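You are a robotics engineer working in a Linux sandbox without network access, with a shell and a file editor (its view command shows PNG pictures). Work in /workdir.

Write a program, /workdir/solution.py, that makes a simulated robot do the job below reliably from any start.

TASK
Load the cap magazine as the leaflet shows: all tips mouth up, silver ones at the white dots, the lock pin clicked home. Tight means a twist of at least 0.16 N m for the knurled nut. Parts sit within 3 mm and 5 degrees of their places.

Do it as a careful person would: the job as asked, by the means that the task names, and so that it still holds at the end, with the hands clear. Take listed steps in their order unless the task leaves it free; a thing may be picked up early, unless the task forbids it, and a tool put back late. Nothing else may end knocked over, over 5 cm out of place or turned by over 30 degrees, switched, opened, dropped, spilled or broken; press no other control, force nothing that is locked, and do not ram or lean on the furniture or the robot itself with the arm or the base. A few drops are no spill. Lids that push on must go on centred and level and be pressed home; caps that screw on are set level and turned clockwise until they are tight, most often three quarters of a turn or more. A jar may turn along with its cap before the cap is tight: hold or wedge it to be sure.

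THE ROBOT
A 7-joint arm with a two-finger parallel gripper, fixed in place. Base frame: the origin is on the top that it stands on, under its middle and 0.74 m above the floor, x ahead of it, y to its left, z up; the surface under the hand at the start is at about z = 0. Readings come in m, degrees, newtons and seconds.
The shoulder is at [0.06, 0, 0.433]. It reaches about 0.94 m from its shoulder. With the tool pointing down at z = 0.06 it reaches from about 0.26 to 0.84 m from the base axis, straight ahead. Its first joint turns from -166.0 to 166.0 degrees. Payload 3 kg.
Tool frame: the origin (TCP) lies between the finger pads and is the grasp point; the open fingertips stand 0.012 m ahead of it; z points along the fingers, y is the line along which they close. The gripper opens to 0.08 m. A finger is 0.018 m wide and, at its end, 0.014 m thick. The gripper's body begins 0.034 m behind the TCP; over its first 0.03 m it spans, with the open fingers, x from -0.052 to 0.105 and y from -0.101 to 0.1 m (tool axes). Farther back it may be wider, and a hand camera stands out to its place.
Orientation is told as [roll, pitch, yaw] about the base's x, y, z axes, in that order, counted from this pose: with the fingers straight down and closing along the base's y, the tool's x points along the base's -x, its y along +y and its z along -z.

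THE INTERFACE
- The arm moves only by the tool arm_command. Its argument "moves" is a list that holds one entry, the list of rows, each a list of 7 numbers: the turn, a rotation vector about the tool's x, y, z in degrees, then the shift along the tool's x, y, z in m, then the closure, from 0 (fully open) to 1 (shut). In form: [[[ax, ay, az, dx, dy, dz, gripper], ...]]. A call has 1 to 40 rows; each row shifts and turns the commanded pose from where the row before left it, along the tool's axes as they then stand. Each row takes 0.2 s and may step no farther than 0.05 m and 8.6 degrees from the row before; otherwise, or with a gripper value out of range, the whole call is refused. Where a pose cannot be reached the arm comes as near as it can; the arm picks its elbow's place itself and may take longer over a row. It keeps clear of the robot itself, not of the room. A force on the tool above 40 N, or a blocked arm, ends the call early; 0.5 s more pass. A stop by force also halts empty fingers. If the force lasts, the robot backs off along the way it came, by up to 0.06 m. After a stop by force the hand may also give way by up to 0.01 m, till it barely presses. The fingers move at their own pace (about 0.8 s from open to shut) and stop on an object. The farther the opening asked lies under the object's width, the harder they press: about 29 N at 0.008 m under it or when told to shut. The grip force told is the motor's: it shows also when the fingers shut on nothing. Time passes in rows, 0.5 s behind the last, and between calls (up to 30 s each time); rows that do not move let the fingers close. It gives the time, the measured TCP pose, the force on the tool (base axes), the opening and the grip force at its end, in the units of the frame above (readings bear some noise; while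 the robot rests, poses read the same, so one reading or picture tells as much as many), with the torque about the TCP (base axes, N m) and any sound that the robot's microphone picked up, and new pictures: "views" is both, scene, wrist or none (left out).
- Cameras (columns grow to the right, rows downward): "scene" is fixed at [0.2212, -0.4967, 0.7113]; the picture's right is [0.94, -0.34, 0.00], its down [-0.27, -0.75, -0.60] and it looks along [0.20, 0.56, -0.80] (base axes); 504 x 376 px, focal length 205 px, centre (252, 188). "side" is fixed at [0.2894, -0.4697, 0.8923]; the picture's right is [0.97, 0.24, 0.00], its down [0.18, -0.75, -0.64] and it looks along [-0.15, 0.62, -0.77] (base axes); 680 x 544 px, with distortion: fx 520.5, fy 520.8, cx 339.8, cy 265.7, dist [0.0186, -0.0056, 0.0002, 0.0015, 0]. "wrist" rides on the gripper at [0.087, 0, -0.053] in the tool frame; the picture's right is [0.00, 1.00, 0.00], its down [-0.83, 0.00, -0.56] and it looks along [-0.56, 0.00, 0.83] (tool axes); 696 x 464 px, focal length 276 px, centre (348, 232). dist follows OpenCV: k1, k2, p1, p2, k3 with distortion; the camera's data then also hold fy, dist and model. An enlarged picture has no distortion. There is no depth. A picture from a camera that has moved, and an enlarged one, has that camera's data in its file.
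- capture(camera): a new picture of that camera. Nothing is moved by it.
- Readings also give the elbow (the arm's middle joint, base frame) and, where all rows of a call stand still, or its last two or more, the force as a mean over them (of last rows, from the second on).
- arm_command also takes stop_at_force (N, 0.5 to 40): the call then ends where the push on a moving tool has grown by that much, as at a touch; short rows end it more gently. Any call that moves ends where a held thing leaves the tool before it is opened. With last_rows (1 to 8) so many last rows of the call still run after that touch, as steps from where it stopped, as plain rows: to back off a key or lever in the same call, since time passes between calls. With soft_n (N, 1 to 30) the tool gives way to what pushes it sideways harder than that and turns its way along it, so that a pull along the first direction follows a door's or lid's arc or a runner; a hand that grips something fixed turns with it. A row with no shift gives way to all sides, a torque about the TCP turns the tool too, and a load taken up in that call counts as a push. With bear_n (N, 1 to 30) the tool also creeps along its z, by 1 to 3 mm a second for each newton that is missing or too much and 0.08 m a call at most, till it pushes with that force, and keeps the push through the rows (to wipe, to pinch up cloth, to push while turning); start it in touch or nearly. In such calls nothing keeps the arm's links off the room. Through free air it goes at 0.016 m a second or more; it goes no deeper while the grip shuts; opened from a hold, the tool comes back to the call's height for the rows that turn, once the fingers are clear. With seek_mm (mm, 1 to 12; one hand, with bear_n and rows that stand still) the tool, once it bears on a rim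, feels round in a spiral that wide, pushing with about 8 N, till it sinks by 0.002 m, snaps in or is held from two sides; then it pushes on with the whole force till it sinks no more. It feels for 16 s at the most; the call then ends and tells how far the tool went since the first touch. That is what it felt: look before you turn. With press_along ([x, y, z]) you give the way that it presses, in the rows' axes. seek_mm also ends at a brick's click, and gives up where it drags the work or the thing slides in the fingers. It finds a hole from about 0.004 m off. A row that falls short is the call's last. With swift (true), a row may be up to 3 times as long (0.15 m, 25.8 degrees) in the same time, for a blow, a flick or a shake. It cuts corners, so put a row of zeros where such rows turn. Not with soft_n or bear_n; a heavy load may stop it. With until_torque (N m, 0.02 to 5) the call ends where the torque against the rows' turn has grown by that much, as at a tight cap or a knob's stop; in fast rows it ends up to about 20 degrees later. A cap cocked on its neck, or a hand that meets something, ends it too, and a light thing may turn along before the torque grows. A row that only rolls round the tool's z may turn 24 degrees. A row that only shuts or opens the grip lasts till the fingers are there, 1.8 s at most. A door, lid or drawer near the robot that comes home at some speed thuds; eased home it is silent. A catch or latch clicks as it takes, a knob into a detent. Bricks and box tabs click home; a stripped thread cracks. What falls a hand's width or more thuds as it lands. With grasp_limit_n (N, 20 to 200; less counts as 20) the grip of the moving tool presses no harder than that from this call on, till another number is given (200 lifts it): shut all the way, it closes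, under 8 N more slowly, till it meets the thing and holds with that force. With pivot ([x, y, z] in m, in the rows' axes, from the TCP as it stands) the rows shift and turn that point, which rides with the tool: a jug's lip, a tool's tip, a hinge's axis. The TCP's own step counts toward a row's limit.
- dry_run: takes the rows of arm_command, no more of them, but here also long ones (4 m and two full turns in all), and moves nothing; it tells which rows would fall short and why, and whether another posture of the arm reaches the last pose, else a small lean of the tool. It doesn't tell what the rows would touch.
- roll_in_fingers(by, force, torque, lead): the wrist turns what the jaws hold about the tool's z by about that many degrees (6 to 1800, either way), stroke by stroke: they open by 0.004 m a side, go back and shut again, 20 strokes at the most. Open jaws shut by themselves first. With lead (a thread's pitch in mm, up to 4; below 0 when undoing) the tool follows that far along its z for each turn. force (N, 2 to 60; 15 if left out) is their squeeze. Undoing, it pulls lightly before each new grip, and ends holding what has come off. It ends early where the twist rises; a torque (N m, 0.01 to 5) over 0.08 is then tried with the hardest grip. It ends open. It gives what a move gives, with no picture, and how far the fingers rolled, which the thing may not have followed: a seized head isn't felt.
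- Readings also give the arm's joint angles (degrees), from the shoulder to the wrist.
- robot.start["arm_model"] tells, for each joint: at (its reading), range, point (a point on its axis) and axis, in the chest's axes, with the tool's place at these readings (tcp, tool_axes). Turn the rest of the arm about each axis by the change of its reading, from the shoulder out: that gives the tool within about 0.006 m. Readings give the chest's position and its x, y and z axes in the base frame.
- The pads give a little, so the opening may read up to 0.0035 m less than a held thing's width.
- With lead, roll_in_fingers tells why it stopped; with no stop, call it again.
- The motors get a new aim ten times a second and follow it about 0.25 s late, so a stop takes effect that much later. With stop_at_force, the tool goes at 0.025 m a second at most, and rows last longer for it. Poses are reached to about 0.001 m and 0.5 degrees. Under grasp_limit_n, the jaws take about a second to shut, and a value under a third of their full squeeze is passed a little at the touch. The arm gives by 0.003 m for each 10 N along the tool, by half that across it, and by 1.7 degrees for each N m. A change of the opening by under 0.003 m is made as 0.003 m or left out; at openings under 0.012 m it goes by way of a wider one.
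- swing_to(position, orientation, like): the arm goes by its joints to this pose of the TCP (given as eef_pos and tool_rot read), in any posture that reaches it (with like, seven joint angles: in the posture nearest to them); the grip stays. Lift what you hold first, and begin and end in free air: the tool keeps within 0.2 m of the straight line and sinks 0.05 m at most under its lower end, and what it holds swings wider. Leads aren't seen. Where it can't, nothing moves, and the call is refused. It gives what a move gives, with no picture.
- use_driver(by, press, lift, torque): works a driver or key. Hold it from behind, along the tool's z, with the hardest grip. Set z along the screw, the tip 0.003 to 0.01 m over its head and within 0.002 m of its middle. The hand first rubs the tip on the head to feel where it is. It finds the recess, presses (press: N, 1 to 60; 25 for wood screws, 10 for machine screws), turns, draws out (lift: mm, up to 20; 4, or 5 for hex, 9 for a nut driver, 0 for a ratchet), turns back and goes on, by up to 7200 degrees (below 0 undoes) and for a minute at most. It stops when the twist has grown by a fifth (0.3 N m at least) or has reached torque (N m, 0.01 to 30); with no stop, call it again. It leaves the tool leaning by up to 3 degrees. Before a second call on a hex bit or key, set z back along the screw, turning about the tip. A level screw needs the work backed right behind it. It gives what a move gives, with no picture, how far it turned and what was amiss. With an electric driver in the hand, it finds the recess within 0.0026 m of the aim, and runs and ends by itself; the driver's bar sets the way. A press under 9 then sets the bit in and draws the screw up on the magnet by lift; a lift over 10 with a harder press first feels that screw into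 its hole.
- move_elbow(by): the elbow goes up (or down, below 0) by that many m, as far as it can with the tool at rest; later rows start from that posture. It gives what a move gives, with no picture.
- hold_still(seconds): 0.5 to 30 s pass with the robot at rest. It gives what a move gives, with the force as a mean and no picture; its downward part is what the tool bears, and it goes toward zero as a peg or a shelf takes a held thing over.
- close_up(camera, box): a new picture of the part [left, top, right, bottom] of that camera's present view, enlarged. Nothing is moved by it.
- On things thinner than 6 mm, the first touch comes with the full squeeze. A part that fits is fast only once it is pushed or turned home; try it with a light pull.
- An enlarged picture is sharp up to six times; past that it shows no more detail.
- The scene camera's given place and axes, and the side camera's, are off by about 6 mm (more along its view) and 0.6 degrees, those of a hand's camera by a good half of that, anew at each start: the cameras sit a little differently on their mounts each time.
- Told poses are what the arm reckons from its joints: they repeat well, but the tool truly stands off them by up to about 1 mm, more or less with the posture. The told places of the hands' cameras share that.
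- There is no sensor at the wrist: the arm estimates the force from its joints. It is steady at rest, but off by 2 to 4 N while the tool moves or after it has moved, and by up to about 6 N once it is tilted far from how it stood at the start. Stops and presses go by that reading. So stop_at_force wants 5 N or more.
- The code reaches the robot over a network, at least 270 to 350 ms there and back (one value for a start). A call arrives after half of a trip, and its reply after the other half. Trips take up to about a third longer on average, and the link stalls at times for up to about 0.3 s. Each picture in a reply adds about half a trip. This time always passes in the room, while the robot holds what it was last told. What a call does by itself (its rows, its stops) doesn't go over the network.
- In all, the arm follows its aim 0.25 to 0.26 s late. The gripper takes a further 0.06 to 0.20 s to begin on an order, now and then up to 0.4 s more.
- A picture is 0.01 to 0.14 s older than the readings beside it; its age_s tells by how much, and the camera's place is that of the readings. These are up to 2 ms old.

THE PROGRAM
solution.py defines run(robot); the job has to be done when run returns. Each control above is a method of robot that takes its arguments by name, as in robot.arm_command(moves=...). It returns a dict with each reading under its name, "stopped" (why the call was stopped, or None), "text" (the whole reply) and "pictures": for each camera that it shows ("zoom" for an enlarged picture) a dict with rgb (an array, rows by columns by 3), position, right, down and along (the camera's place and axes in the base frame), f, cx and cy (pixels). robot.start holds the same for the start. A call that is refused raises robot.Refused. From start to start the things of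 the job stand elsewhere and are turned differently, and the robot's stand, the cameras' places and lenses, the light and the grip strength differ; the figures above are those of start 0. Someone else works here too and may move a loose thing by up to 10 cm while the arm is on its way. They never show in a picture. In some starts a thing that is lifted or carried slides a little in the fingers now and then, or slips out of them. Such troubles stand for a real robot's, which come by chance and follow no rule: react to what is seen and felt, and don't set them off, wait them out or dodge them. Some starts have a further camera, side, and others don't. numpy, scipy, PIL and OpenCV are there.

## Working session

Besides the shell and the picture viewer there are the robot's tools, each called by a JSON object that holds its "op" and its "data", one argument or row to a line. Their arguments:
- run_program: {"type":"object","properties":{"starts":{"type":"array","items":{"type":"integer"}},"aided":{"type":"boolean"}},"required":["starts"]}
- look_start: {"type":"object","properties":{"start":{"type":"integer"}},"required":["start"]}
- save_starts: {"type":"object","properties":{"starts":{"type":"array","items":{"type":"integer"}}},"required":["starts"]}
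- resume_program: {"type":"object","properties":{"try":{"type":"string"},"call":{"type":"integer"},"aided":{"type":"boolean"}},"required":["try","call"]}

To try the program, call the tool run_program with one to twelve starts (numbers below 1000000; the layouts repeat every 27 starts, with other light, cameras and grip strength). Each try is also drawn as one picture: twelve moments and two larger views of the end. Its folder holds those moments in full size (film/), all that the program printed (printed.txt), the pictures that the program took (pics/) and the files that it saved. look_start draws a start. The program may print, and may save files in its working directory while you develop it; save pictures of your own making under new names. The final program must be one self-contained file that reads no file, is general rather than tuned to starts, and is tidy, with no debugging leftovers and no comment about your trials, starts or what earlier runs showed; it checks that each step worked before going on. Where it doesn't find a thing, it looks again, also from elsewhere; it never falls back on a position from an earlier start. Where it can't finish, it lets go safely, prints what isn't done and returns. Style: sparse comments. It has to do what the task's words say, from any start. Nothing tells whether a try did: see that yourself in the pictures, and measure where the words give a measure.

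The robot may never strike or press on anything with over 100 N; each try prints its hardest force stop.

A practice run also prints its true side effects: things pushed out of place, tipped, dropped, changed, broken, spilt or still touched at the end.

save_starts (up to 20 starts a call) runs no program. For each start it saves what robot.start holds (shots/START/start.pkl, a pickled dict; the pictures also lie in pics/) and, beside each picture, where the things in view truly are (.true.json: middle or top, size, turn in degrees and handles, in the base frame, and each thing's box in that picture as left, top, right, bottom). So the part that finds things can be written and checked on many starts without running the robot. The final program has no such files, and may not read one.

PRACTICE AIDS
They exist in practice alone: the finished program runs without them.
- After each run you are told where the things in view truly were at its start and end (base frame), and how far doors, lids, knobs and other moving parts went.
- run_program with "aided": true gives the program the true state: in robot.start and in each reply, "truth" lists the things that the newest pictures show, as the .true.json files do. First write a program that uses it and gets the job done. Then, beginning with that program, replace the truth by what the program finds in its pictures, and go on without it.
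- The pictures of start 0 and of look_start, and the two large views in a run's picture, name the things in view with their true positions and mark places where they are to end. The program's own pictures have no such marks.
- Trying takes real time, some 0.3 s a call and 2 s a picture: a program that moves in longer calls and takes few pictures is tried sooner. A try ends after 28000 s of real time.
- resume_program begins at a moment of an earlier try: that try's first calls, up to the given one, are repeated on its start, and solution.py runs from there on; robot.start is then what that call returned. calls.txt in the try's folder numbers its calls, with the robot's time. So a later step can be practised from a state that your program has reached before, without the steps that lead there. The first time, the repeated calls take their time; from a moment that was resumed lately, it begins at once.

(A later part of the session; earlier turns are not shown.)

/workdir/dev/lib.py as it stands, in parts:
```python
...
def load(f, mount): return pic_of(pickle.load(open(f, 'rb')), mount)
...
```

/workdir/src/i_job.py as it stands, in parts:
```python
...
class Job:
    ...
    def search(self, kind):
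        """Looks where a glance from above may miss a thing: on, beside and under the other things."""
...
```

{"op": "run_program", "data": {
  "starts": [144,145,146,147,148,149,150,151,152,153,154,155],
  "aided": false
}}

```text
start 144: the program ran to its end; ended at 1172 s after 700 calls; force stops 0; side effects: none; picture: runs/062_start144/film.png
truly, at the start (base frame, m): pocket wheel middle [0.391, 0.517, 0.013], turned -91.0 degrees; copper tip middle [0.071, 0.503, 0.012], turned -36.0 degrees; copper tip middle [0.286, 0.753, 0.012], turned -56.0 degrees; copper tip middle [0.252, 0.607, 0.016], turned -88.0 degrees; copper tip middle [0.175, 0.723, 0.012], turned -18.0 degrees; copper tip middle [0.292, 0.608, 0.016], turned -88.0 degrees; copper tip middle [0.236, 0.502, 0.012], turned 101.0 degrees; silver tip middle [0.37, 0.041, 0.012], turned -4.0 degrees; silver tip middle [0.19, -0.006, 0.016], turned -111.0 degrees; silver tip middle [0.251, -0.111, 0.012], turned 154.0 degrees; silver tip middle [0.309, -0.046, 0.012], turned 52.0 degrees; drum cover middle [0.237, 0.105, 0.009], turned -160.0 degrees; knurled nut middle [0.098, 0.582, 0.008], turned -39.0 degrees; lock pin middle [0.428, 0.066, 0.008], turned -27.0 degrees; leaflet middle [0.59, 0.256, 0.133], turned -90.0 degrees; pin block middle [0.36, 0.13, 0.011], turned -90.0 degrees
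truly, at the end (base frame, m): pocket wheel middle [0.275, 0.3, 0.039], turned -91.0 degrees; copper tip middle [0.323, 0.298, 0.038], turned 4.0 degrees; copper tip middle [0.26, 0.255, 0.038], turned 14.0 degrees; copper tip middle [0.238, 0.328, 0.038], turned 162.0 degrees; copper tip middle [0.237, 0.274, 0.038], turned -30.0 degrees; copper tip middle [0.262, 0.345, 0.038], turned -168.0 degrees; copper tip middle [0.313, 0.271, 0.038], turned -118.0 degrees; silver tip middle [0.289, 0.255, 0.038], turned 86.0 degrees; silver tip middle [0.228, 0.301, 0.038], turned 70.0 degrees; silver tip middle [0.291, 0.344, 0.038], turned -126.0 degrees; silver tip middle [0.314, 0.327, 0.038], turned -168.0 degrees; drum cover middle [0.275, 0.286, 0.06], turned -89.0 degrees; knurled nut middle [0.275, 0.3, 0.077], turned -69.0 degrees; lock pin middle [0.275, 0.22, 0.055], turned -43.0 degrees; pin block middle [0.36, 0.13, 0.011], turned -90.0 degrees; coated tip block middle [0.201, -0.032, 0.008], turned -111.0 degrees

start 145: the program ran to its end; ended at 1362 s after 754 calls; force stops 0; side effects: none; picture: runs/062_start145/film.png
truly, at the start (base frame, m): pocket wheel middle [0.561, 0.282, 0.013], turned -46.0 degrees; copper tip middle [0.569, 0.48, 0.012], turned 84.0 degrees; copper tip middle [0.709, 0.501, 0.012], turned -173.0 degrees; copper tip middle [0.707, 0.305, 0.016], turned -159.0 degrees; copper tip middle [0.699, 0.457, 0.012], turned -40.0 degrees; copper tip middle [0.721, 0.267, 0.016], turned -159.0 degrees; copper tip middle [0.787, 0.238, 0.012], turned -102.0 degrees; silver tip middle [0.154, -0.218, 0.012], turned -47.0 degrees; silver tip middle [0.179, -0.082, 0.016], turned -135.0 degrees; silver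 tip middle [0.319, -0.128, 0.012], turned 3.0 degrees; silver tip middle [0.282, -0.178, 0.012], turned -43.0 degrees; drum cover middle [0.276, -0.005, 0.009], turned 136.0 degrees; knurled nut middle [0.702, 0.128, 0.008], turned -119.0 degrees; lock pin middle [0.55, -0.115, 0.008], turned 68.0 degrees; pin block middle [0.417, -0.092, 0.011], turned -135.0 degrees; leaflet middle [0.704, -0.152, 0.133], turned -133.0 degrees
truly, at the end (base frame, m): pocket wheel middle [0.478, 0.089, 0.039], turned -134.0 degrees; copper tip middle [0.512, 0.056, 0.038], turned -51.0 degrees; copper tip middle [0.437, 0.066, 0.038], turned -103.0 degrees; copper tip middle [0.498, 0.131, 0.038], turned -120.0 degrees; copper tip middle [0.432, 0.095, 0.038], turned -61.0 degrees; copper tip middle [0.486, 0.042, 0.038], turned 10.0 degrees; copper tip middle [0.47, 0.135, 0.038], turned -12.0 degrees; silver tip middle [0.519, 0.11, 0.038], turned -107.0 degrees; silver tip middle [0.444, 0.121, 0.038], turned -35.0 degrees; silver tip middle [0.457, 0.046, 0.038], turned 124.0 degrees; silver tip middle [0.524, 0.082, 0.038], turned -3.0 degrees; drum cover middle [0.468, 0.079, 0.06], turned -135.0 degrees; knurled nut middle [0.477, 0.089, 0.077], turned -114.0 degrees; lock pin middle [0.421, 0.032, 0.055], turned 85.0 degrees; pin block middle [0.417, -0.092, 0.011], turned -135.0 degrees; leaflet middle [0.704, -0.152, 0.133], turned -133.0 degrees

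start 146: the program ran to its end; ended at 1774 s after 1030 calls; force stops 0; side effects: none; picture: runs/062_start146/film.png
truly, at the start (base frame, m): pocket wheel middle [0.853, 0.266, 0.013], turned -139.0 degrees; copper tip middle [0.775, 0.444, 0.012], turned 35.0 degrees; copper tip middle [0.583, 0.513, 0.012], turned 67.0 degrees; copper tip middle [0.679, 0.353, 0.016], turned -129.0 degrees; copper tip middle [0.704, 0.384, 0.016], turned -129.0 degrees; copper tip middle [0.71, 0.328, 0.016], turned -129.0 degrees; copper tip middle [0.735, 0.359, 0.016], turned -129.0 degrees; silver tip middle [0.179, 0.06, 0.012], turned 94.0 degrees; silver tip middle [0.31, -0.06, 0.016], turned -135.0 degrees; silver tip middle [0.369, -0.147, 0.012], turned 37.0 degrees; silver tip middle [0.338, -0.088, 0.016], turned -135.0 degrees; drum cover middle [0.36, 0.067, 0.009], turned 154.0 degrees; knurled nut middle [0.454, 0.235, 0.008], turned -126.0 degrees; lock pin middle [0.427, -0.052, 0.008], turned 8.0 degrees; leaflet middle [0.701, -0.071, 0.133], turned -135.0 degrees; pin block middle [0.488, -0.021, 0.011], turned -135.0 degrees
truly, at the end (base frame, m): pocket wheel middle [0.548, 0.16, 0.039], turned -136.0 degrees; copper tip middle [0.505, 0.139, 0.038], turned 115.0 degrees; copper tip middle [0.569, 0.201, 0.038], turned -64.0 degrees; copper tip middle [0.555, 0.113, 0.038], turned 2.0 degrees; copper tip middle [0.541, 0.207, 0.038], turned -69.0 degrees; copper tip middle [0.581, 0.126, 0.038], turned -89.0 degrees; copper tip middle [0.501, 0.168, 0.038], turned -100.0 degrees; silver tip middle [0.515, 0.193, 0.038], turned -116.0 degrees; silver tip middle [0.59, 0.181, 0.038], turned -65.0 degrees; silver tip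 middle [0.526, 0.118, 0.038], turned 87.0 degrees; silver tip middle [0.594, 0.152, 0.038], turned -84.0 degrees; drum cover middle [0.538, 0.15, 0.06], turned -135.0 degrees; knurled nut middle [0.548, 0.159, 0.077], turned -140.0 degrees; lock pin middle [0.491, 0.103, 0.054], turned -53.0 degrees; pin block middle [0.488, -0.021, 0.011], turned -135.0 degrees; leaflet middle [0.701, -0.071, 0.133], turned -135.0 degrees

start 147: the program ran to its end; ended at 1547 s after 957 calls; force stops 0; side effects: none; picture: runs/062_start147/film.png
truly, at the start (base frame, m): pocket wheel middle [0.063, 0.444, 0.013], turned 157.0 degrees; copper tip middle [0.022, 0.551, 0.012], turned 9.0 degrees; copper tip middle [0.097, 0.561, 0.012], turned -118.0 degrees; copper tip middle [0.181, 0.545, 0.012], turned -180.0 degrees; copper tip middle [0.26, 0.64, 0.016], turned -90.0 degrees; copper tip middle [0.3, 0.6, 0.016], turned -90.0 degrees; copper tip middle [0.393, 0.67, 0.012], turned 133.0 degrees; silver tip middle [0.24, 0.0, 0.016], turned -90.0 degrees; silver tip middle [0.339, -0.136, 0.012], turned -37.0 degrees; silver tip middle [0.349, 0.083, 0.012], turned 31.0 degrees; drum cover middle [0.223, 0.113, 0.009], turned -161.0 degrees; knurled nut middle [0.236, 0.723, 0.008], turned 55.0 degrees; lock pin middle [0.422, 0.121, 0.008], turned -157.0 degrees; leaflet middle [0.487, 0.403, 0.133], turned -83.0 degrees; copper tip block middle [0.26, 0.62, 0.008], turned -90.0 degrees; pin block middle [0.36, 0.13, 0.011], turned -90.0 degrees
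truly, at the end (base frame, m): pocket wheel middle [0.275, 0.3, 0.039], turned -90.0 degrees; copper tip middle [0.26, 0.345, 0.038], turned 30.0 degrees; copper tip middle [0.26, 0.255, 0.038], turned 90.0 degrees; copper tip middle [0.312, 0.272, 0.038], turned 130.0 degrees; copper tip middle [0.321, 0.3, 0.038], turned 0.0 degrees; copper tip middle [0.236, 0.327, 0.038], turned -160.0 degrees; copper tip middle [0.236, 0.272, 0.038], turned -127.0 degrees; silver tip middle [0.289, 0.344, 0.038], turned 165.0 degrees; silver tip middle [0.312, 0.327, 0.038], turned 124.0 degrees; silver tip middle [0.289, 0.255, 0.038], turned 42.0 degrees; silver tip middle [0.227, 0.3, 0.038], turned 98.0 degrees; drum cover middle [0.275, 0.286, 0.06], turned -90.0 degrees; knurled nut middle [0.275, 0.3, 0.077], turned 25.0 degrees; lock pin middle [0.275, 0.22, 0.054], turned -121.0 degrees; pin block middle [0.36, 0.13, 0.011], turned -90.0 degrees; leaflet middle [0.487, 0.403, 0.133], turned -83.0 degrees

start 148: the program ran to its end; ended at 1165 s after 683 calls; force stops 0; side effects: none; picture: runs/062_start148/film.png
truly, at the start (base frame, m): pocket wheel middle [0.254, 0.361, 0.013], turned -5.0 degrees; copper tip middle [0.032, 0.316, 0.012], turned -32.0 degrees; copper tip middle [0.212, 0.534, 0.012], turned -63.0 degrees; copper tip middle [0.306, 0.477, 0.016], turned -105.0 degrees; copper tip middle [0.238, 0.6, 0.012], turned -40.0 degrees; copper tip middle [0.345, 0.466, 0.016], turned -105.0 degrees; copper tip middle [0.355, 0.505, 0.016], turned -105.0 degrees; silver tip middle [0.101, -0.141, 0.012], turned -80.0 degrees; silver tip middle [0.24, -0.1, 0.016], turned -90.0 degrees; silver tip middle [0.187, -0.212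, 0.012], turned 74.0 degrees; silver tip middle [0.423, -0.027, 0.012], turned 28.0 degrees; drum cover middle [0.229, 0.014, 0.009], turned -166.0 degrees; knurled nut middle [0.388, 0.174, 0.008], turned 91.0 degrees; lock pin middle [0.376, -0.075, 0.008], turned 174.0 degrees; leaflet middle [0.546, 0.28, 0.133], turned -99.0 degrees; pin block middle [0.36, 0.03, 0.011], turned -90.0 degrees
truly, at the end (base frame, m): pocket wheel middle [0.275, 0.2, 0.039], turned -89.0 degrees; copper tip middle [0.238, 0.172, 0.038], turned -133.0 degrees; copper tip middle [0.26, 0.245, 0.038], turned -53.0 degrees; copper tip middle [0.322, 0.201, 0.038], turned 165.0 degrees; copper tip middle [0.262, 0.155, 0.038], turned 51.0 degrees; copper tip middle [0.314, 0.173, 0.038], turned 45.0 degrees; copper tip middle [0.237, 0.227, 0.038], turned 15.0 degrees; silver tip middle [0.229, 0.2, 0.038], turned 90.0 degrees; silver tip middle [0.313, 0.228, 0.038], turned -56.0 degrees; silver tip middle [0.29, 0.245, 0.038], turned 103.0 degrees; silver tip middle [0.29, 0.156, 0.038], turned -173.0 degrees; drum cover middle [0.275, 0.186, 0.06], turned -90.0 degrees; knurled nut middle [0.275, 0.2, 0.077], turned 18.0 degrees; lock pin middle [0.275, 0.12, 0.054], turned -8.0 degrees; pin block middle [0.36, 0.03, 0.011], turned -90.0 degrees; coated tip block middle [0.26, -0.12, 0.008], turned -90.0 degrees

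start 149: the program ran to its end; ended at 1424 s after 864 calls; force stops 0; side effects: none; picture: runs/062_start149/film.png
truly, at the start (base frame, m): pocket wheel middle [0.625, 0.207, 0.013], turned 41.0 degrees; copper tip middle [0.525, 0.365, 0.012], turned 36.0 degrees; copper tip middle [0.602, 0.387, 0.012], turned -79.0 degrees; copper tip middle [0.679, 0.311, 0.016], turned -135.0 degrees; copper tip middle [0.752, 0.422, 0.012], turned 93.0 degrees; copper tip middle [0.707, 0.283, 0.016], turned -135.0 degrees; copper tip middle [0.757, 0.329, 0.012], turned 155.0 degrees; silver tip middle [0.352, -0.117, 0.012], turned 64.0 degrees; silver tip middle [0.248, -0.11, 0.016], turned -142.0 degrees; silver tip middle [0.16, -0.213, 0.012], turned -56.0 degrees; silver tip middle [0.241, -0.166, 0.016], turned -25.0 degrees; drum cover middle [0.275, 0.048, 0.009], turned 124.0 degrees; knurled nut middle [0.473, 0.338, 0.008], turned 139.0 degrees; lock pin middle [0.456, -0.064, 0.008], turned -133.0 degrees; leaflet middle [0.634, -0.121, 0.133], turned -132.0 degrees; pin block middle [0.417, -0.092, 0.011], turned -135.0 degrees
truly, at the end (base frame, m): pocket wheel middle [0.477, 0.089, 0.039], turned -136.0 degrees; copper tip middle [0.484, 0.042, 0.038], turned -15.0 degrees; copper tip middle [0.51, 0.055, 0.038], turned -20.0 degrees; copper tip middle [0.499, 0.13, 0.038], turned -124.0 degrees; copper tip middle [0.435, 0.068, 0.038], turned 22.0 degrees; copper tip middle [0.47, 0.135, 0.038], turned -65.0 degrees; copper tip middle [0.431, 0.097, 0.038], turned 145.0 degrees; silver tip middle [0.444, 0.122, 0.038], turned -25.0 degrees; silver tip middle [0.519, 0.109, 0.038], turned 88.0 degrees; silver tip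 middle [0.523, 0.081, 0.038], turned -136.0 degrees; silver tip middle [0.455, 0.047, 0.038], turned -15.0 degrees; drum cover middle [0.467, 0.079, 0.06], turned -135.0 degrees; knurled nut middle [0.477, 0.089, 0.077], turned 109.0 degrees; lock pin middle [0.421, 0.032, 0.054], turned 79.0 degrees; pin block middle [0.417, -0.092, 0.011], turned -135.0 degrees; leaflet middle [0.634, -0.121, 0.133], turned -132.0 degrees

start 150: the program ran to its end; ended at 1475 s after 895 calls; force stops 0; side effects: none; picture: runs/062_start150/film.png
truly, at the start (base frame, m): pocket wheel middle [0.095, 0.411, 0.013], turned 143.0 degrees; copper tip middle [0.28, 0.632, 0.012], turned -103.0 degrees; copper tip middle [0.26, 0.569, 0.012], turned -18.0 degrees; copper tip middle [0.346, 0.642, 0.016], turned -80.0 degrees; copper tip middle [0.339, 0.681, 0.016], turned -80.0 degrees; copper tip middle [0.382, 0.552, 0.012], turned -176.0 degrees; copper tip middle [0.381, 0.745, 0.008], turned -169.0 degrees; silver tip middle [0.373, 0.01, 0.012], turned 69.0 degrees; silver tip middle [0.187, -0.024, 0.016], turned -102.0 degrees; silver tip middle [0.393, -0.076, 0.012], turned 44.0 degrees; silver tip middle [0.428, 0.068, 0.012], turned -101.0 degrees; drum cover middle [0.237, 0.105, 0.009], turned -160.0 degrees; knurled nut middle [0.453, 0.14, 0.008], turned -49.0 degrees; lock pin middle [0.38, 0.062, 0.008], turned 144.0 degrees; pin block middle [0.36, 0.13, 0.011], turned -90.0 degrees; leaflet middle [0.556, 0.409, 0.133], turned -100.0 degrees
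truly, at the end (base frame, m): pocket wheel middle [0.275, 0.3, 0.039], turned -90.0 degrees; copper tip middle [0.237, 0.272, 0.038], turned -42.0 degrees; copper tip middle [0.313, 0.272, 0.038], turned -58.0 degrees; copper tip middle [0.261, 0.344, 0.038], turned -41.0 degrees; copper tip middle [0.237, 0.327, 0.038], turned 0.0 degrees; copper tip middle [0.322, 0.3, 0.038], turned -106.0 degrees; copper tip middle [0.26, 0.255, 0.038], turned -70.0 degrees; silver tip middle [0.29, 0.345, 0.038], turned 168.0 degrees; silver tip middle [0.228, 0.3, 0.038], turned 78.0 degrees; silver tip middle [0.313, 0.327, 0.038], turned 64.0 degrees; silver tip middle [0.29, 0.255, 0.038], turned -71.0 degrees; drum cover middle [0.275, 0.286, 0.06], turned -89.0 degrees; knurled nut middle [0.275, 0.3, 0.077], turned -35.0 degrees; lock pin middle [0.275, 0.22, 0.054], turned -12.0 degrees; pin block middle [0.36, 0.13, 0.011], turned -90.0 degrees; coated tip block middle [0.202, -0.048, 0.008], turned -102.0 degrees

start 151: the program ran to its end; ended at 1352 s after 789 calls; force stops 0; side effects: none; picture: runs/062_start151/film.png
truly, at the start (base frame, m): pocket wheel middle [0.164, 0.525, 0.013], turned 55.0 degrees; copper tip middle [0.319, 0.507, 0.016], turned -104.0 degrees; copper tip middle [0.14, 0.699, 0.012], turned -146.0 degrees; copper tip middle [0.358, 0.497, 0.016], turned -104.0 degrees; copper tip middle [0.368, 0.536, 0.016], turned -104.0 degrees; copper tip middle [0.408, 0.598, 0.012], turned -125.0 degrees; copper tip middle [0.293, 0.671, 0.012], turned -55.0 degrees; silver tip middle [0.183, -0.085, 0.012], turned -118.0 degrees; silver tip middle [0.381, -0.071, 0.012], turned 147.0 degrees; silver tip middle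 [0.28, 0.0, 0.016], turned -90.0 degrees; drum cover middle [0.237, 0.105, 0.009], turned -160.0 degrees; knurled nut middle [0.439, 0.084, 0.008], turned 150.0 degrees; lock pin middle [0.417, 0.281, 0.008], turned 160.0 degrees; leaflet middle [0.598, 0.382, 0.133], turned -85.0 degrees; pin block middle [0.36, 0.13, 0.011], turned -90.0 degrees
truly, at the end (base frame, m): pocket wheel middle [0.275, 0.3, 0.039], turned -89.0 degrees; copper tip middle [0.322, 0.301, 0.038], turned -45.0 degrees; copper tip middle [0.262, 0.256, 0.038], turned -27.0 degrees; copper tip middle [0.314, 0.273, 0.038], turned -134.0 degrees; copper tip middle [0.26, 0.345, 0.038], turned -34.0 degrees; copper tip middle [0.237, 0.328, 0.038], turned -35.0 degrees; copper tip middle [0.237, 0.272, 0.038], turned 124.0 degrees; silver tip middle [0.289, 0.345, 0.038], turned 2.0 degrees; silver tip middle [0.228, 0.299, 0.038], turned 78.0 degrees; silver tip middle [0.291, 0.256, 0.038], turned 166.0 degrees; silver tip middle [0.313, 0.329, 0.038], turned 100.0 degrees; drum cover middle [0.275, 0.286, 0.06], turned -90.0 degrees; knurled nut middle [0.275, 0.3, 0.077], turned -170.0 degrees; lock pin middle [0.275, 0.22, 0.054], turned 7.0 degrees; pin block middle [0.36, 0.13, 0.011], turned -90.0 degrees; coated tip block middle [0.26, -0.02, 0.008], turned -90.0 degrees

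start 152: the program ran to its end; ended at 1310 s after 811 calls; force stops 0; side effects: none; picture: runs/062_start152/film.png
truly, at the start (base frame, m): pocket wheel middle [0.391, 0.286, 0.013], turned 140.0 degrees; copper tip middle [0.557, 0.417, 0.012], turned 51.0 degrees; copper tip middle [0.767, 0.4, 0.012], turned 129.0 degrees; copper tip middle [0.679, 0.311, 0.016], turned -135.0 degrees; copper tip middle [0.561, 0.366, 0.012], turned 126.0 degrees; copper tip middle [0.713, 0.142, 0.012], turned -178.0 degrees; copper tip middle [0.759, 0.324, 0.012], turned 70.0 degrees; silver tip middle [0.22, -0.245, 0.012], turned -28.0 degrees; silver tip middle [0.194, -0.059, 0.016], turned -139.0 degrees; silver tip middle [0.307, -0.18, 0.012], turned -46.0 degrees; silver tip middle [0.22, -0.089, 0.016], turned -139.0 degrees; drum cover middle [0.317, -0.02, 0.009], turned 152.0 degrees; knurled nut middle [0.598, 0.288, 0.008], turned 43.0 degrees; lock pin middle [0.481, -0.044, 0.008], turned -89.0 degrees; copper tip block middle [0.693, 0.326, 0.008], turned -135.0 degrees
truly, at the end (base frame, m): pocket wheel middle [0.477, 0.089, 0.039], turned -135.0 degrees; copper tip middle [0.499, 0.131, 0.038], turned 60.0 degrees; copper tip middle [0.435, 0.067, 0.038], turned -172.0 degrees; copper tip middle [0.47, 0.136, 0.038], turned -65.0 degrees; copper tip middle [0.51, 0.056, 0.038], turned 6.0 degrees; copper tip middle [0.485, 0.043, 0.038], turned -38.0 degrees; copper tip middle [0.43, 0.096, 0.038], turned 71.0 degrees; silver tip middle [0.524, 0.082, 0.038], turned 51.0 degrees; silver tip middle [0.444, 0.122, 0.038], turned -48.0 degrees; silver tip middle [0.456, 0.047, 0.038], turned -62.0 degrees; silver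 tip middle [0.519, 0.111, 0.038], turned 119.0 degrees; drum cover middle [0.467, 0.078, 0.06], turned -135.0 degrees; knurled nut middle [0.477, 0.089, 0.077], turned 27.0 degrees; lock pin middle [0.421, 0.032, 0.054], turned -72.0 degrees; pin block middle [0.417, -0.092, 0.011], turned -135.0 degrees; leaflet middle [0.616, -0.188, 0.133], turned -144.0 degrees

start 153: the program ran to its end; ended at 1596 s after 972 calls; force stops 0; side effects: none; picture: runs/062_start153/film.png
truly, at the start (base frame, m): pocket wheel middle [0.083, 0.373, 0.013], turned -10.0 degrees; copper tip middle [0.219, 0.478, 0.012], turned -52.0 degrees; copper tip middle [0.101, 0.487, 0.012], turned -26.0 degrees; copper tip middle [0.246, 0.525, 0.012], turned 49.0 degrees; copper tip middle [0.132, 0.641, 0.012], turned 7.0 degrees; copper tip middle [0.391, 0.539, 0.016], turned -86.0 degrees; copper tip middle [0.387, 0.655, 0.012], turned 133.0 degrees; silver tip middle [0.258, -0.173, 0.012], turned 129.0 degrees; silver tip middle [0.399, -0.121, 0.012], turned -155.0 degrees; silver tip middle [0.23, -0.076, 0.016], turned -91.0 degrees; drum cover middle [0.226, 0.066, 0.009], turned -168.0 degrees; knurled nut middle [0.399, 0.398, 0.008], turned -85.0 degrees; lock pin middle [0.412, 0.168, 0.008], turned -130.0 degrees; copper tip block middle [0.35, 0.556, 0.008], turned -86.0 degrees; leaflet middle [0.585, 0.291, 0.133], turned -84.0 degrees
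truly, at the end (base frame, m): pocket wheel middle [0.275, 0.25, 0.039], turned -89.0 degrees; copper tip middle [0.313, 0.223, 0.038], turned -103.0 degrees; copper tip middle [0.322, 0.25, 0.038], turned 24.0 degrees; copper tip middle [0.26, 0.294, 0.038], turned 101.0 degrees; copper tip middle [0.238, 0.221, 0.038], turned 146.0 degrees; copper tip middle [0.237, 0.277, 0.038], turned -156.0 degrees; copper tip middle [0.261, 0.205, 0.038], turned -119.0 degrees; silver tip middle [0.312, 0.278, 0.038], turned 8.0 degrees; silver tip middle [0.228, 0.249, 0.038], turned -82.0 degrees; silver tip middle [0.29, 0.205, 0.038], turned -175.0 degrees; silver tip middle [0.289, 0.295, 0.038], turned 19.0 degrees; drum cover middle [0.275, 0.236, 0.06], turned -90.0 degrees; knurled nut middle [0.275, 0.25, 0.077], turned -136.0 degrees; lock pin middle [0.275, 0.17, 0.054], turned -82.0 degrees; pin block middle [0.36, 0.08, 0.011], turned -90.0 degrees; coated tip block middle [0.21, -0.095, 0.008], turned -91.0 degrees

start 154: the program ran to its end; ended at 1498 s after 868 calls; force stops 0; side effects: none; picture: runs/062_start154/film.png
truly, at the start (base frame, m): pocket wheel middle [0.452, 0.28, 0.013], turned 12.0 degrees; copper tip middle [0.579, 0.417, 0.012], turned 117.0 degrees; copper tip middle [0.654, 0.477, 0.012], turned -26.0 degrees; copper tip middle [0.69, 0.293, 0.016], turned -133.0 degrees; copper tip middle [0.73, 0.391, 0.012], turned 57.0 degrees; copper tip middle [0.72, 0.266, 0.016], turned -133.0 degrees; copper tip middle [0.758, 0.427, 0.012], turned 95.0 degrees; silver tip middle [0.218, -0.045, 0.012], turned -165.0 degrees; silver tip middle [0.24, -0.099, 0.016], turned -135.0 degrees; silver tip middle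 [0.318, -0.246, 0.012], turned 139.0 degrees; silver tip middle [0.269, -0.127, 0.016], turned -135.0 degrees; drum cover middle [0.264, 0.056, 0.009], turned 131.0 degrees; knurled nut middle [0.827, 0.333, 0.008], turned 149.0 degrees; lock pin middle [0.499, -0.04, 0.008], turned -111.0 degrees
truly, at the end (base frame, m): pocket wheel middle [0.477, 0.088, 0.039], turned -135.0 degrees; copper tip middle [0.51, 0.055, 0.038], turned -9.0 degrees; copper tip middle [0.498, 0.13, 0.038], turned -96.0 degrees; copper tip middle [0.484, 0.042, 0.038], turned 7.0 degrees; copper tip middle [0.47, 0.135, 0.038], turned 97.0 degrees; copper tip middle [0.435, 0.067, 0.038], turned 34.0 degrees; copper tip middle [0.431, 0.096, 0.038], turned 116.0 degrees; silver tip middle [0.444, 0.121, 0.038], turned 145.0 degrees; silver tip middle [0.519, 0.11, 0.038], turned 95.0 degrees; silver tip middle [0.456, 0.046, 0.038], turned -122.0 degrees; silver tip middle [0.523, 0.081, 0.038], turned 106.0 degrees; drum cover middle [0.467, 0.079, 0.06], turned -135.0 degrees; knurled nut middle [0.477, 0.089, 0.077], turned 86.0 degrees; lock pin middle [0.421, 0.032, 0.054], turned -66.0 degrees; pin block middle [0.417, -0.092, 0.011], turned -135.0 degrees; leaflet middle [0.61, -0.181, 0.133], turned -142.0 degrees

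start 155: the program ran to its end; ended at 1206 s after 716 calls; force stops 0; side effects: none; picture: runs/062_start155/film.png
truly, at the start (base frame, m): pocket wheel middle [0.08, 0.356, 0.013], turned -27.0 degrees; copper tip middle [0.253, 0.41, 0.012], turned 98.0 degrees; copper tip middle [0.055, 0.481, 0.012], turned 40.0 degrees; copper tip middle [0.26, 0.55, 0.016], turned -90.0 degrees; copper tip middle [0.26, 0.59, 0.016], turned -90.0 degrees; copper tip middle [0.349, 0.417, 0.012], turned 36.0 degrees; copper tip middle [0.303, 0.633, 0.012], turned 127.0 degrees; silver tip middle [0.235, -0.188, 0.012], turned 28.0 degrees; silver tip middle [0.389, -0.143, 0.012], turned 29.0 degrees; silver tip middle [0.372, -0.043, 0.012], turned 11.0 degrees; drum cover middle [0.217, 0.067, 0.009], turned -164.0 degrees; knurled nut middle [0.245, 0.468, 0.008], turned -107.0 degrees; lock pin middle [0.487, 0.021, 0.008], turned -63.0 degrees; leaflet middle [0.544, 0.304, 0.133], turned -81.0 degrees; pin block middle [0.36, 0.08, 0.011], turned -90.0 degrees
truly, at the end (base frame, m): pocket wheel middle [0.275, 0.25, 0.039], turned -92.0 degrees; copper tip middle [0.322, 0.249, 0.038], turned 8.0 degrees; copper tip middle [0.262, 0.295, 0.038], turned 60.0 degrees; copper tip middle [0.239, 0.279, 0.038], turned 4.0 degrees; copper tip middle [0.237, 0.224, 0.038], turned 118.0 degrees; copper tip middle [0.313, 0.221, 0.038], turned -170.0 degrees; copper tip middle [0.26, 0.205, 0.038], turned -154.0 degrees; silver tip middle [0.291, 0.294, 0.038], turned 127.0 degrees; silver tip middle [0.229, 0.252, 0.038], turned 4.0 degrees; silver tip middle [0.288, 0.205, 0.038], turned 120.0 degrees; silver tip middle [0.314, 0.276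, 0.038], turned 43.0 degrees; drum cover middle [0.275, 0.236, 0.06], turned -90.0 degrees; knurled nut middle [0.275, 0.25, 0.077], turned -177.0 degrees; lock pin middle [0.275, 0.17, 0.054], turned -28.0 degrees; pin block middle [0.36, 0.08, 0.011], turned -90.0 degrees; leaflet middle [0.544, 0.304, 0.133], turned -81.0 degrees
```

```bash
cd /workdir; for d in runs/062_start*; do echo "$d printed: [$(cat $d/printed.txt)] pics $(ls $d/pics | grep -c png)"; done; ls runs/062_start144 runs/062_start144/film; ls runs/062_start144/pics | tail -6; head -5 runs/062_start146/calls.txt; tail -22 runs/062_start146/calls.txt | cut -c1-200; cmp solution.py runs/062_start144/solution.py && echo same
```

```text
runs/062_start144 printed: [] pics 136
runs/062_start145 printed: [] pics 162
runs/062_start146 printed: [] pics 289
runs/062_start147 printed: [] pics 249
runs/062_start148 printed: [] pics 132
runs/062_start149 printed: [] pics 207
runs/062_start150 printed: [] pics 218
runs/062_start151 printed: [] pics 171
runs/062_start152 printed: [] pics 203
runs/062_start153 printed: [] pics 265
runs/062_start154 printed: [] pics 204
runs/062_start155 printed: [] pics 137
runs/062_start144:
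calls.txt
film
film.png
pics
printed.txt
solution.py

runs/062_start144/film:
00_0s.png
01_35s.png
02_87s.png
03_128s.png
04_184s.png
05_285s.png
06_393s.png
07_601s.png
08_701s.png
09_826s.png
10_1052s.png
11_1172s.png
740_zoom.json
740_zoom.png
743_zoom.json
743_zoom.png
756_zoom.json
756_zoom.png
1 1.6 s arm_command
2 3.4 s swing_to
3 4.7 s hold_still
4 5.0 s capture
5 5.5 s close_up
1009 1743.5 s dry_run
1010 1744.8 s hold_still
1011 1745.1 s close_up
1012 1747.7 s arm_command
1013 1749.0 s hold_still
1014 1749.3 s close_up
1015 1750.5 s arm_command
1016 1751.8 s hold_still
1017 1752.9 s arm_command
1018 1754.2 s hold_still
1019 1755.2 s arm_command
1020 1756.5 s hold_still
1021 1758.9 s arm_command
1022 1760.2 s hold_still
1023 1762.4 s arm_command
1024 1763.4 s arm_command
1025 1765.0 s arm_command
1026 1766.4 s arm_command
1027 1766.7 s close_up
1028 1768.5 s arm_command
1029 1769.8 s hold_still
1030 1773.9 s arm_command
same
```

View /workdir/runs/062_start146/film.png

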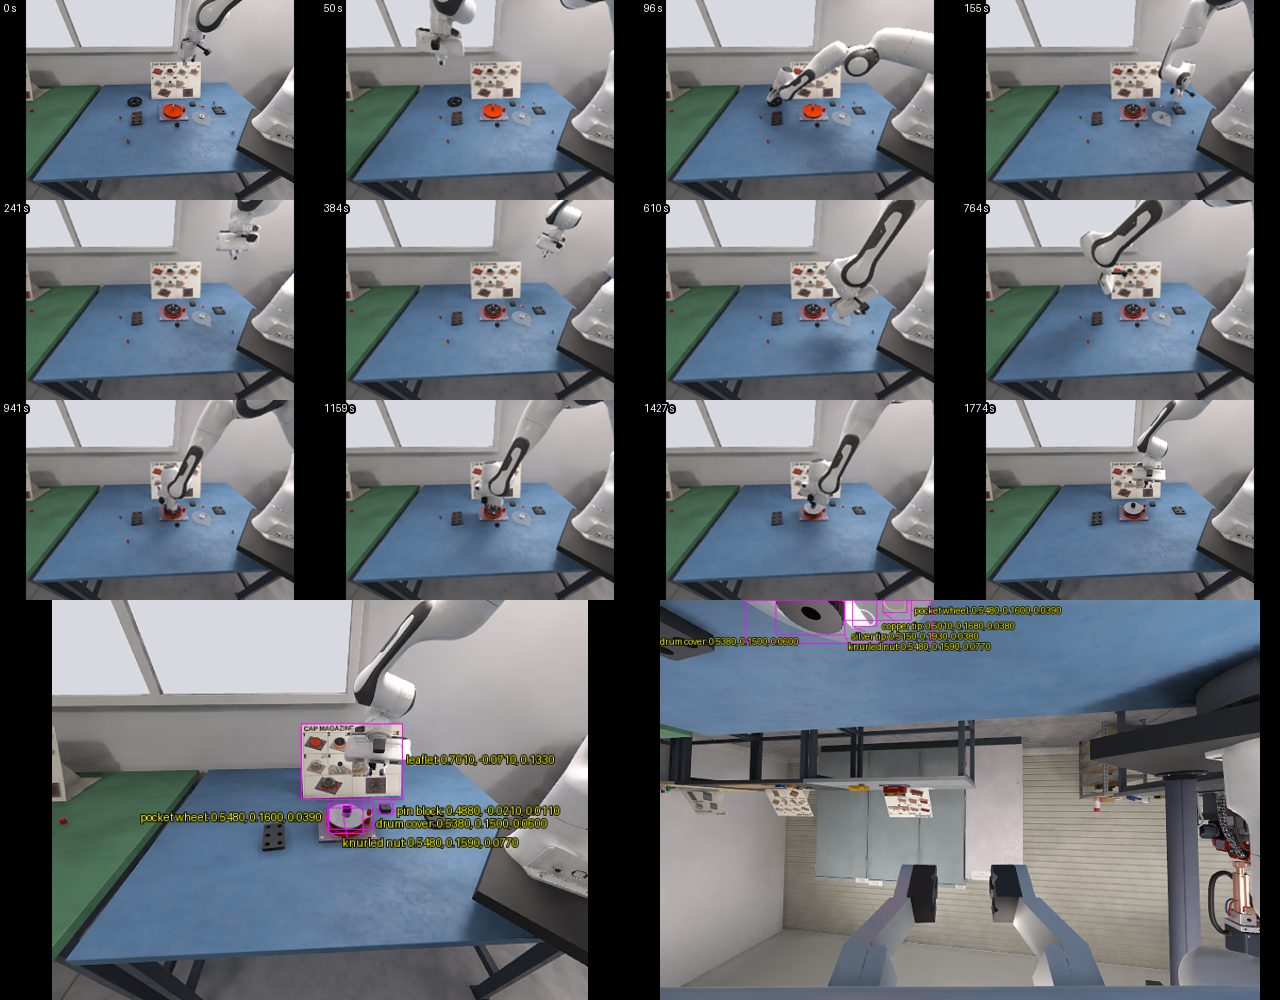

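```bash
cd /workdir && cat > dev/check.py <<'E'
import sys,glob,json,cv2,numpy as np,re
run=sys.argv[1]; tiles=[]; pins=[]
for d in sorted(glob.glob(f'runs/{run}_start*')):
    calls=[l.split() for l in open(d+'/calls.txt')]
    pics=sorted(glob.glob(d+'/pics/*.png'),key=lambda f:int(re.search(r'/(\d+)_',f[len(d):])[1]))
    pics=[p for p in pics if 'zoom' in p or 'wrist' in p]
    shots=[c for c in calls if c[-1] in ('capture','close_up')]
    pics=pics[len(pics)-len(shots):]
    roll=[int(c[0]) for c in calls if c[-1]=='roll_in_fingers'][0]
    J=[json.load(open(p[:-3]+'json')) for p in pics]
    J=[j.get('camera',j) for j in J]
    z=np.array([j['position'][2] for j in J]); f=np.array([j['f'] for j in J]); n=np.array([int(s[0]) for s in shots])
    over=[i for i in range(len(pics)-10) if n[i]<roll and 0.2<z[i]<0.27 and np.ptp(z[i:i+11])<0.001 and f[i]<f[i+1]]
    im=cv2.imread(pics[over[-1]]); im=cv2.resize(im[:,116:580],(340,340),interpolation=cv2.INTER_AREA)
    cv2.putText(im,d.split('start')[1],(5,25),0,0.8,(0,255,255),2); tiles.append(im)
    caps=[int(c[0]) for c in calls if c[-1]=='capture']; groups=[c for a,c in zip(caps,caps[1:]) if c-a>45 and c>90]
    print(d[5:],'re-surveys at calls',groups)
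while len(tiles)%4: tiles.append(0*tiles[0])
cv2.imwrite('tmp/o.png',np.vstack([np.hstack(tiles[i:i+4]) for i in range(0,len(tiles),4)]))
E
cat runs/062_start144/pics/756_zoom.json | head -c 500; echo; python3 dev/check.py 062
```

```text
{"position": [0.2945, 0.1157, 0.0851], "right": [-0.9837, -0.1801, -0.0009], "down": [-0.0409, 0.218, 0.9751], "along": [-0.1754, 0.9592, -0.2218], "f": 576.6, "cx": 361.6, "cy": 218.4, "age_s": 0.029}
062_start144 re-surveys at calls []
062_start145 re-surveys at calls [667]
062_start146 re-surveys at calls [163]
062_start147 re-surveys at calls [225, 500]
062_start148 re-surveys at calls []
062_start149 re-surveys at calls [114]
062_start150 re-surveys at calls [610]
062_start151 re-surveys at calls [257]
062_start152 re-surveys at calls [136, 550]
062_start153 re-surveys at calls [252, 629]
062_start154 re-surveys at calls [425]
062_start155 re-surveys at calls []
```

View /workdir/tmp/o.png

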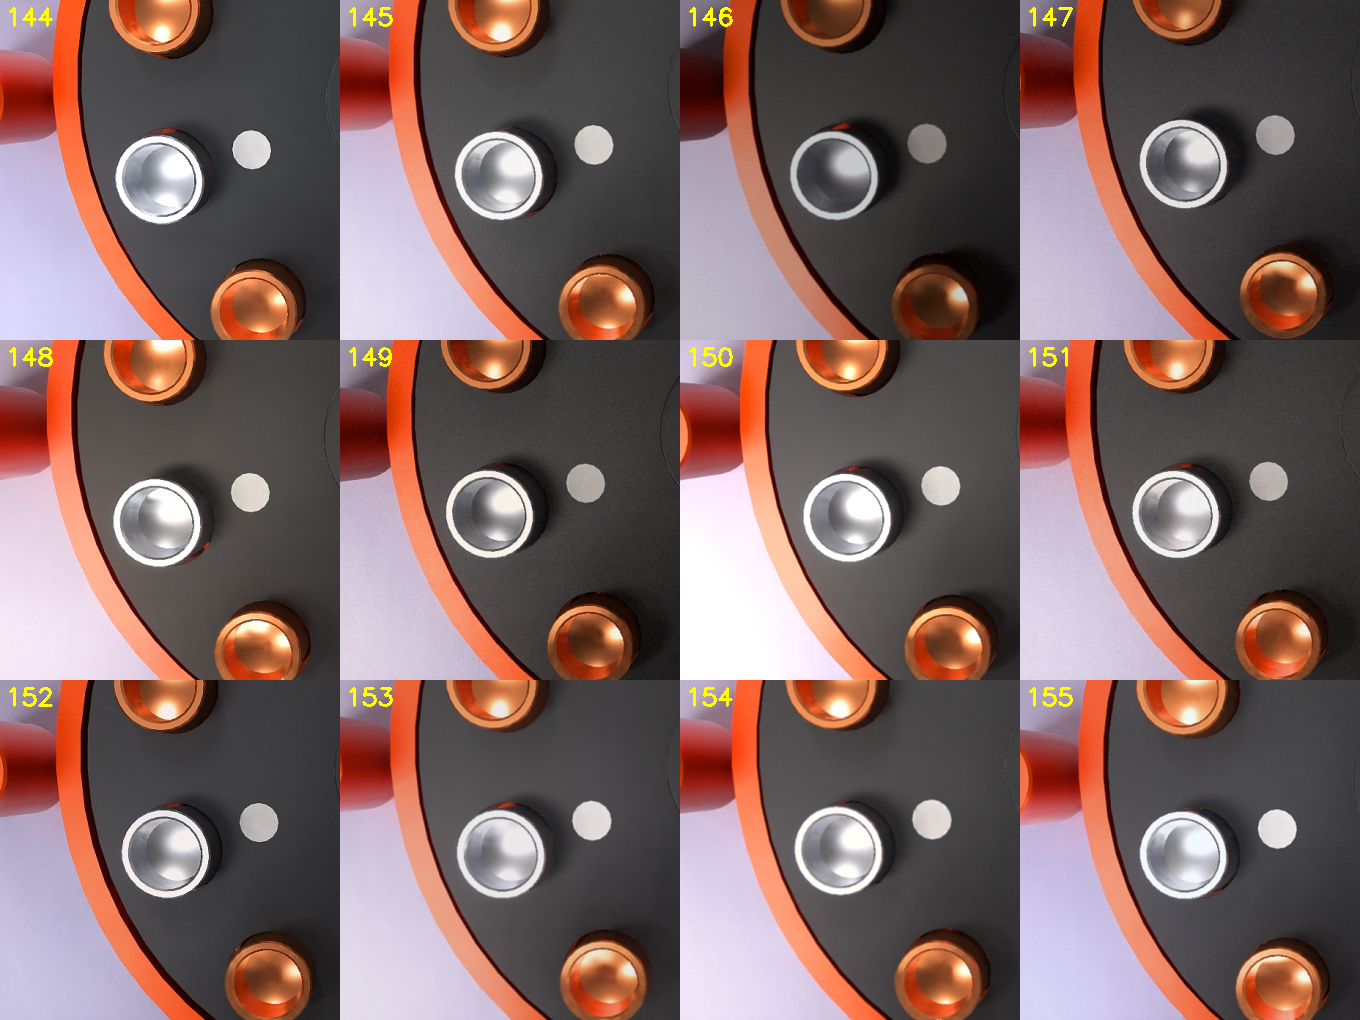

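```bash
cd /workdir && python3 - <<'E'
s=open('dev/check.py').read()
s=s.replace("im=cv2.imread(pics[over[-1]])","k=over[-1]\n    while abs(z[k-1]-z[k])<0.001: k-=1\n    im=cv2.imread(pics[k])")
s=s.replace("""    print(d[5:],'re-surveys at calls',groups)
""","""    print(d[5:],'re-surveys at calls',groups)
    for g in groups:
        k=int(np.searchsorted(n,g))-1
        while abs(z[k-1]-z[k])<0.001: k-=1
        row=[]
        for i in (k-2,k-1):
            im=cv2.resize(cv2.imread(pics[i]),(270,180),interpolation=cv2.INTER_AREA); cv2.putText(im,f"{d.split('start')[1]}:{n[i]}",(5,20),0,0.6,(0,255,255),2); row.append(im)
        pins.append(np.hstack(row))
        print('    ',n[k-1],' '.join(c[-1][:5] for c in calls[n[k-1]:n[k]]))
""")
s+="""while len(pins)%3: pins.append(0*pins[0])
cv2.imwrite('tmp/p.png',np.vstack([np.hstack(pins[i:i+3]) for i in range(0,len(pins),3)]))
"""
open('dev/check.py','w').write(s)
E
python3 dev/check.py 062
```

```text
062_start144 re-surveys at calls []
062_start145 re-surveys at calls [667]
     656 arm_c hold_ arm_c swing swing hold_ close
062_start146 re-surveys at calls [163]
     144 arm_c hold_ arm_c swing hold_ close
062_start147 re-surveys at calls [225, 500]
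     198 arm_c hold_ arm_c hold_ arm_c arm_c hold_ arm_c arm_c hold_ arm_c swing hold_ close
     475 arm_c hold_ arm_c arm_c hold_ arm_c arm_c hold_ hold_ swing hold_ close
062_start148 re-surveys at calls []
062_start149 re-surveys at calls [114]
     92 arm_c hold_ arm_c swing swing swing swing hold_ close
062_start150 re-surveys at calls [610]
     589 arm_c hold_ arm_c swing swing hold_ close
062_start151 re-surveys at calls [257]
     232 arm_c hold_ arm_c arm_c arm_c arm_c hold_ arm_c swing swing hold_ close
062_start152 re-surveys at calls [136, 550]
     112 arm_c hold_ arm_c arm_c hold_ hold_ arm_c hold_ swing hold_ close
     521 arm_c hold_ arm_c hold_ arm_c arm_c hold_ arm_c arm_c hold_ hold_ swing swing hold_ close
062_start153 re-surveys at calls [252, 629]
     232 arm_c hold_ arm_c swing swing hold_ close
     609 arm_c hold_ arm_c swing swing hold_ close
062_start154 re-surveys at calls [425]
     407 swing hold_ swing hold_ close
062_start155 re-surveys at calls []
```

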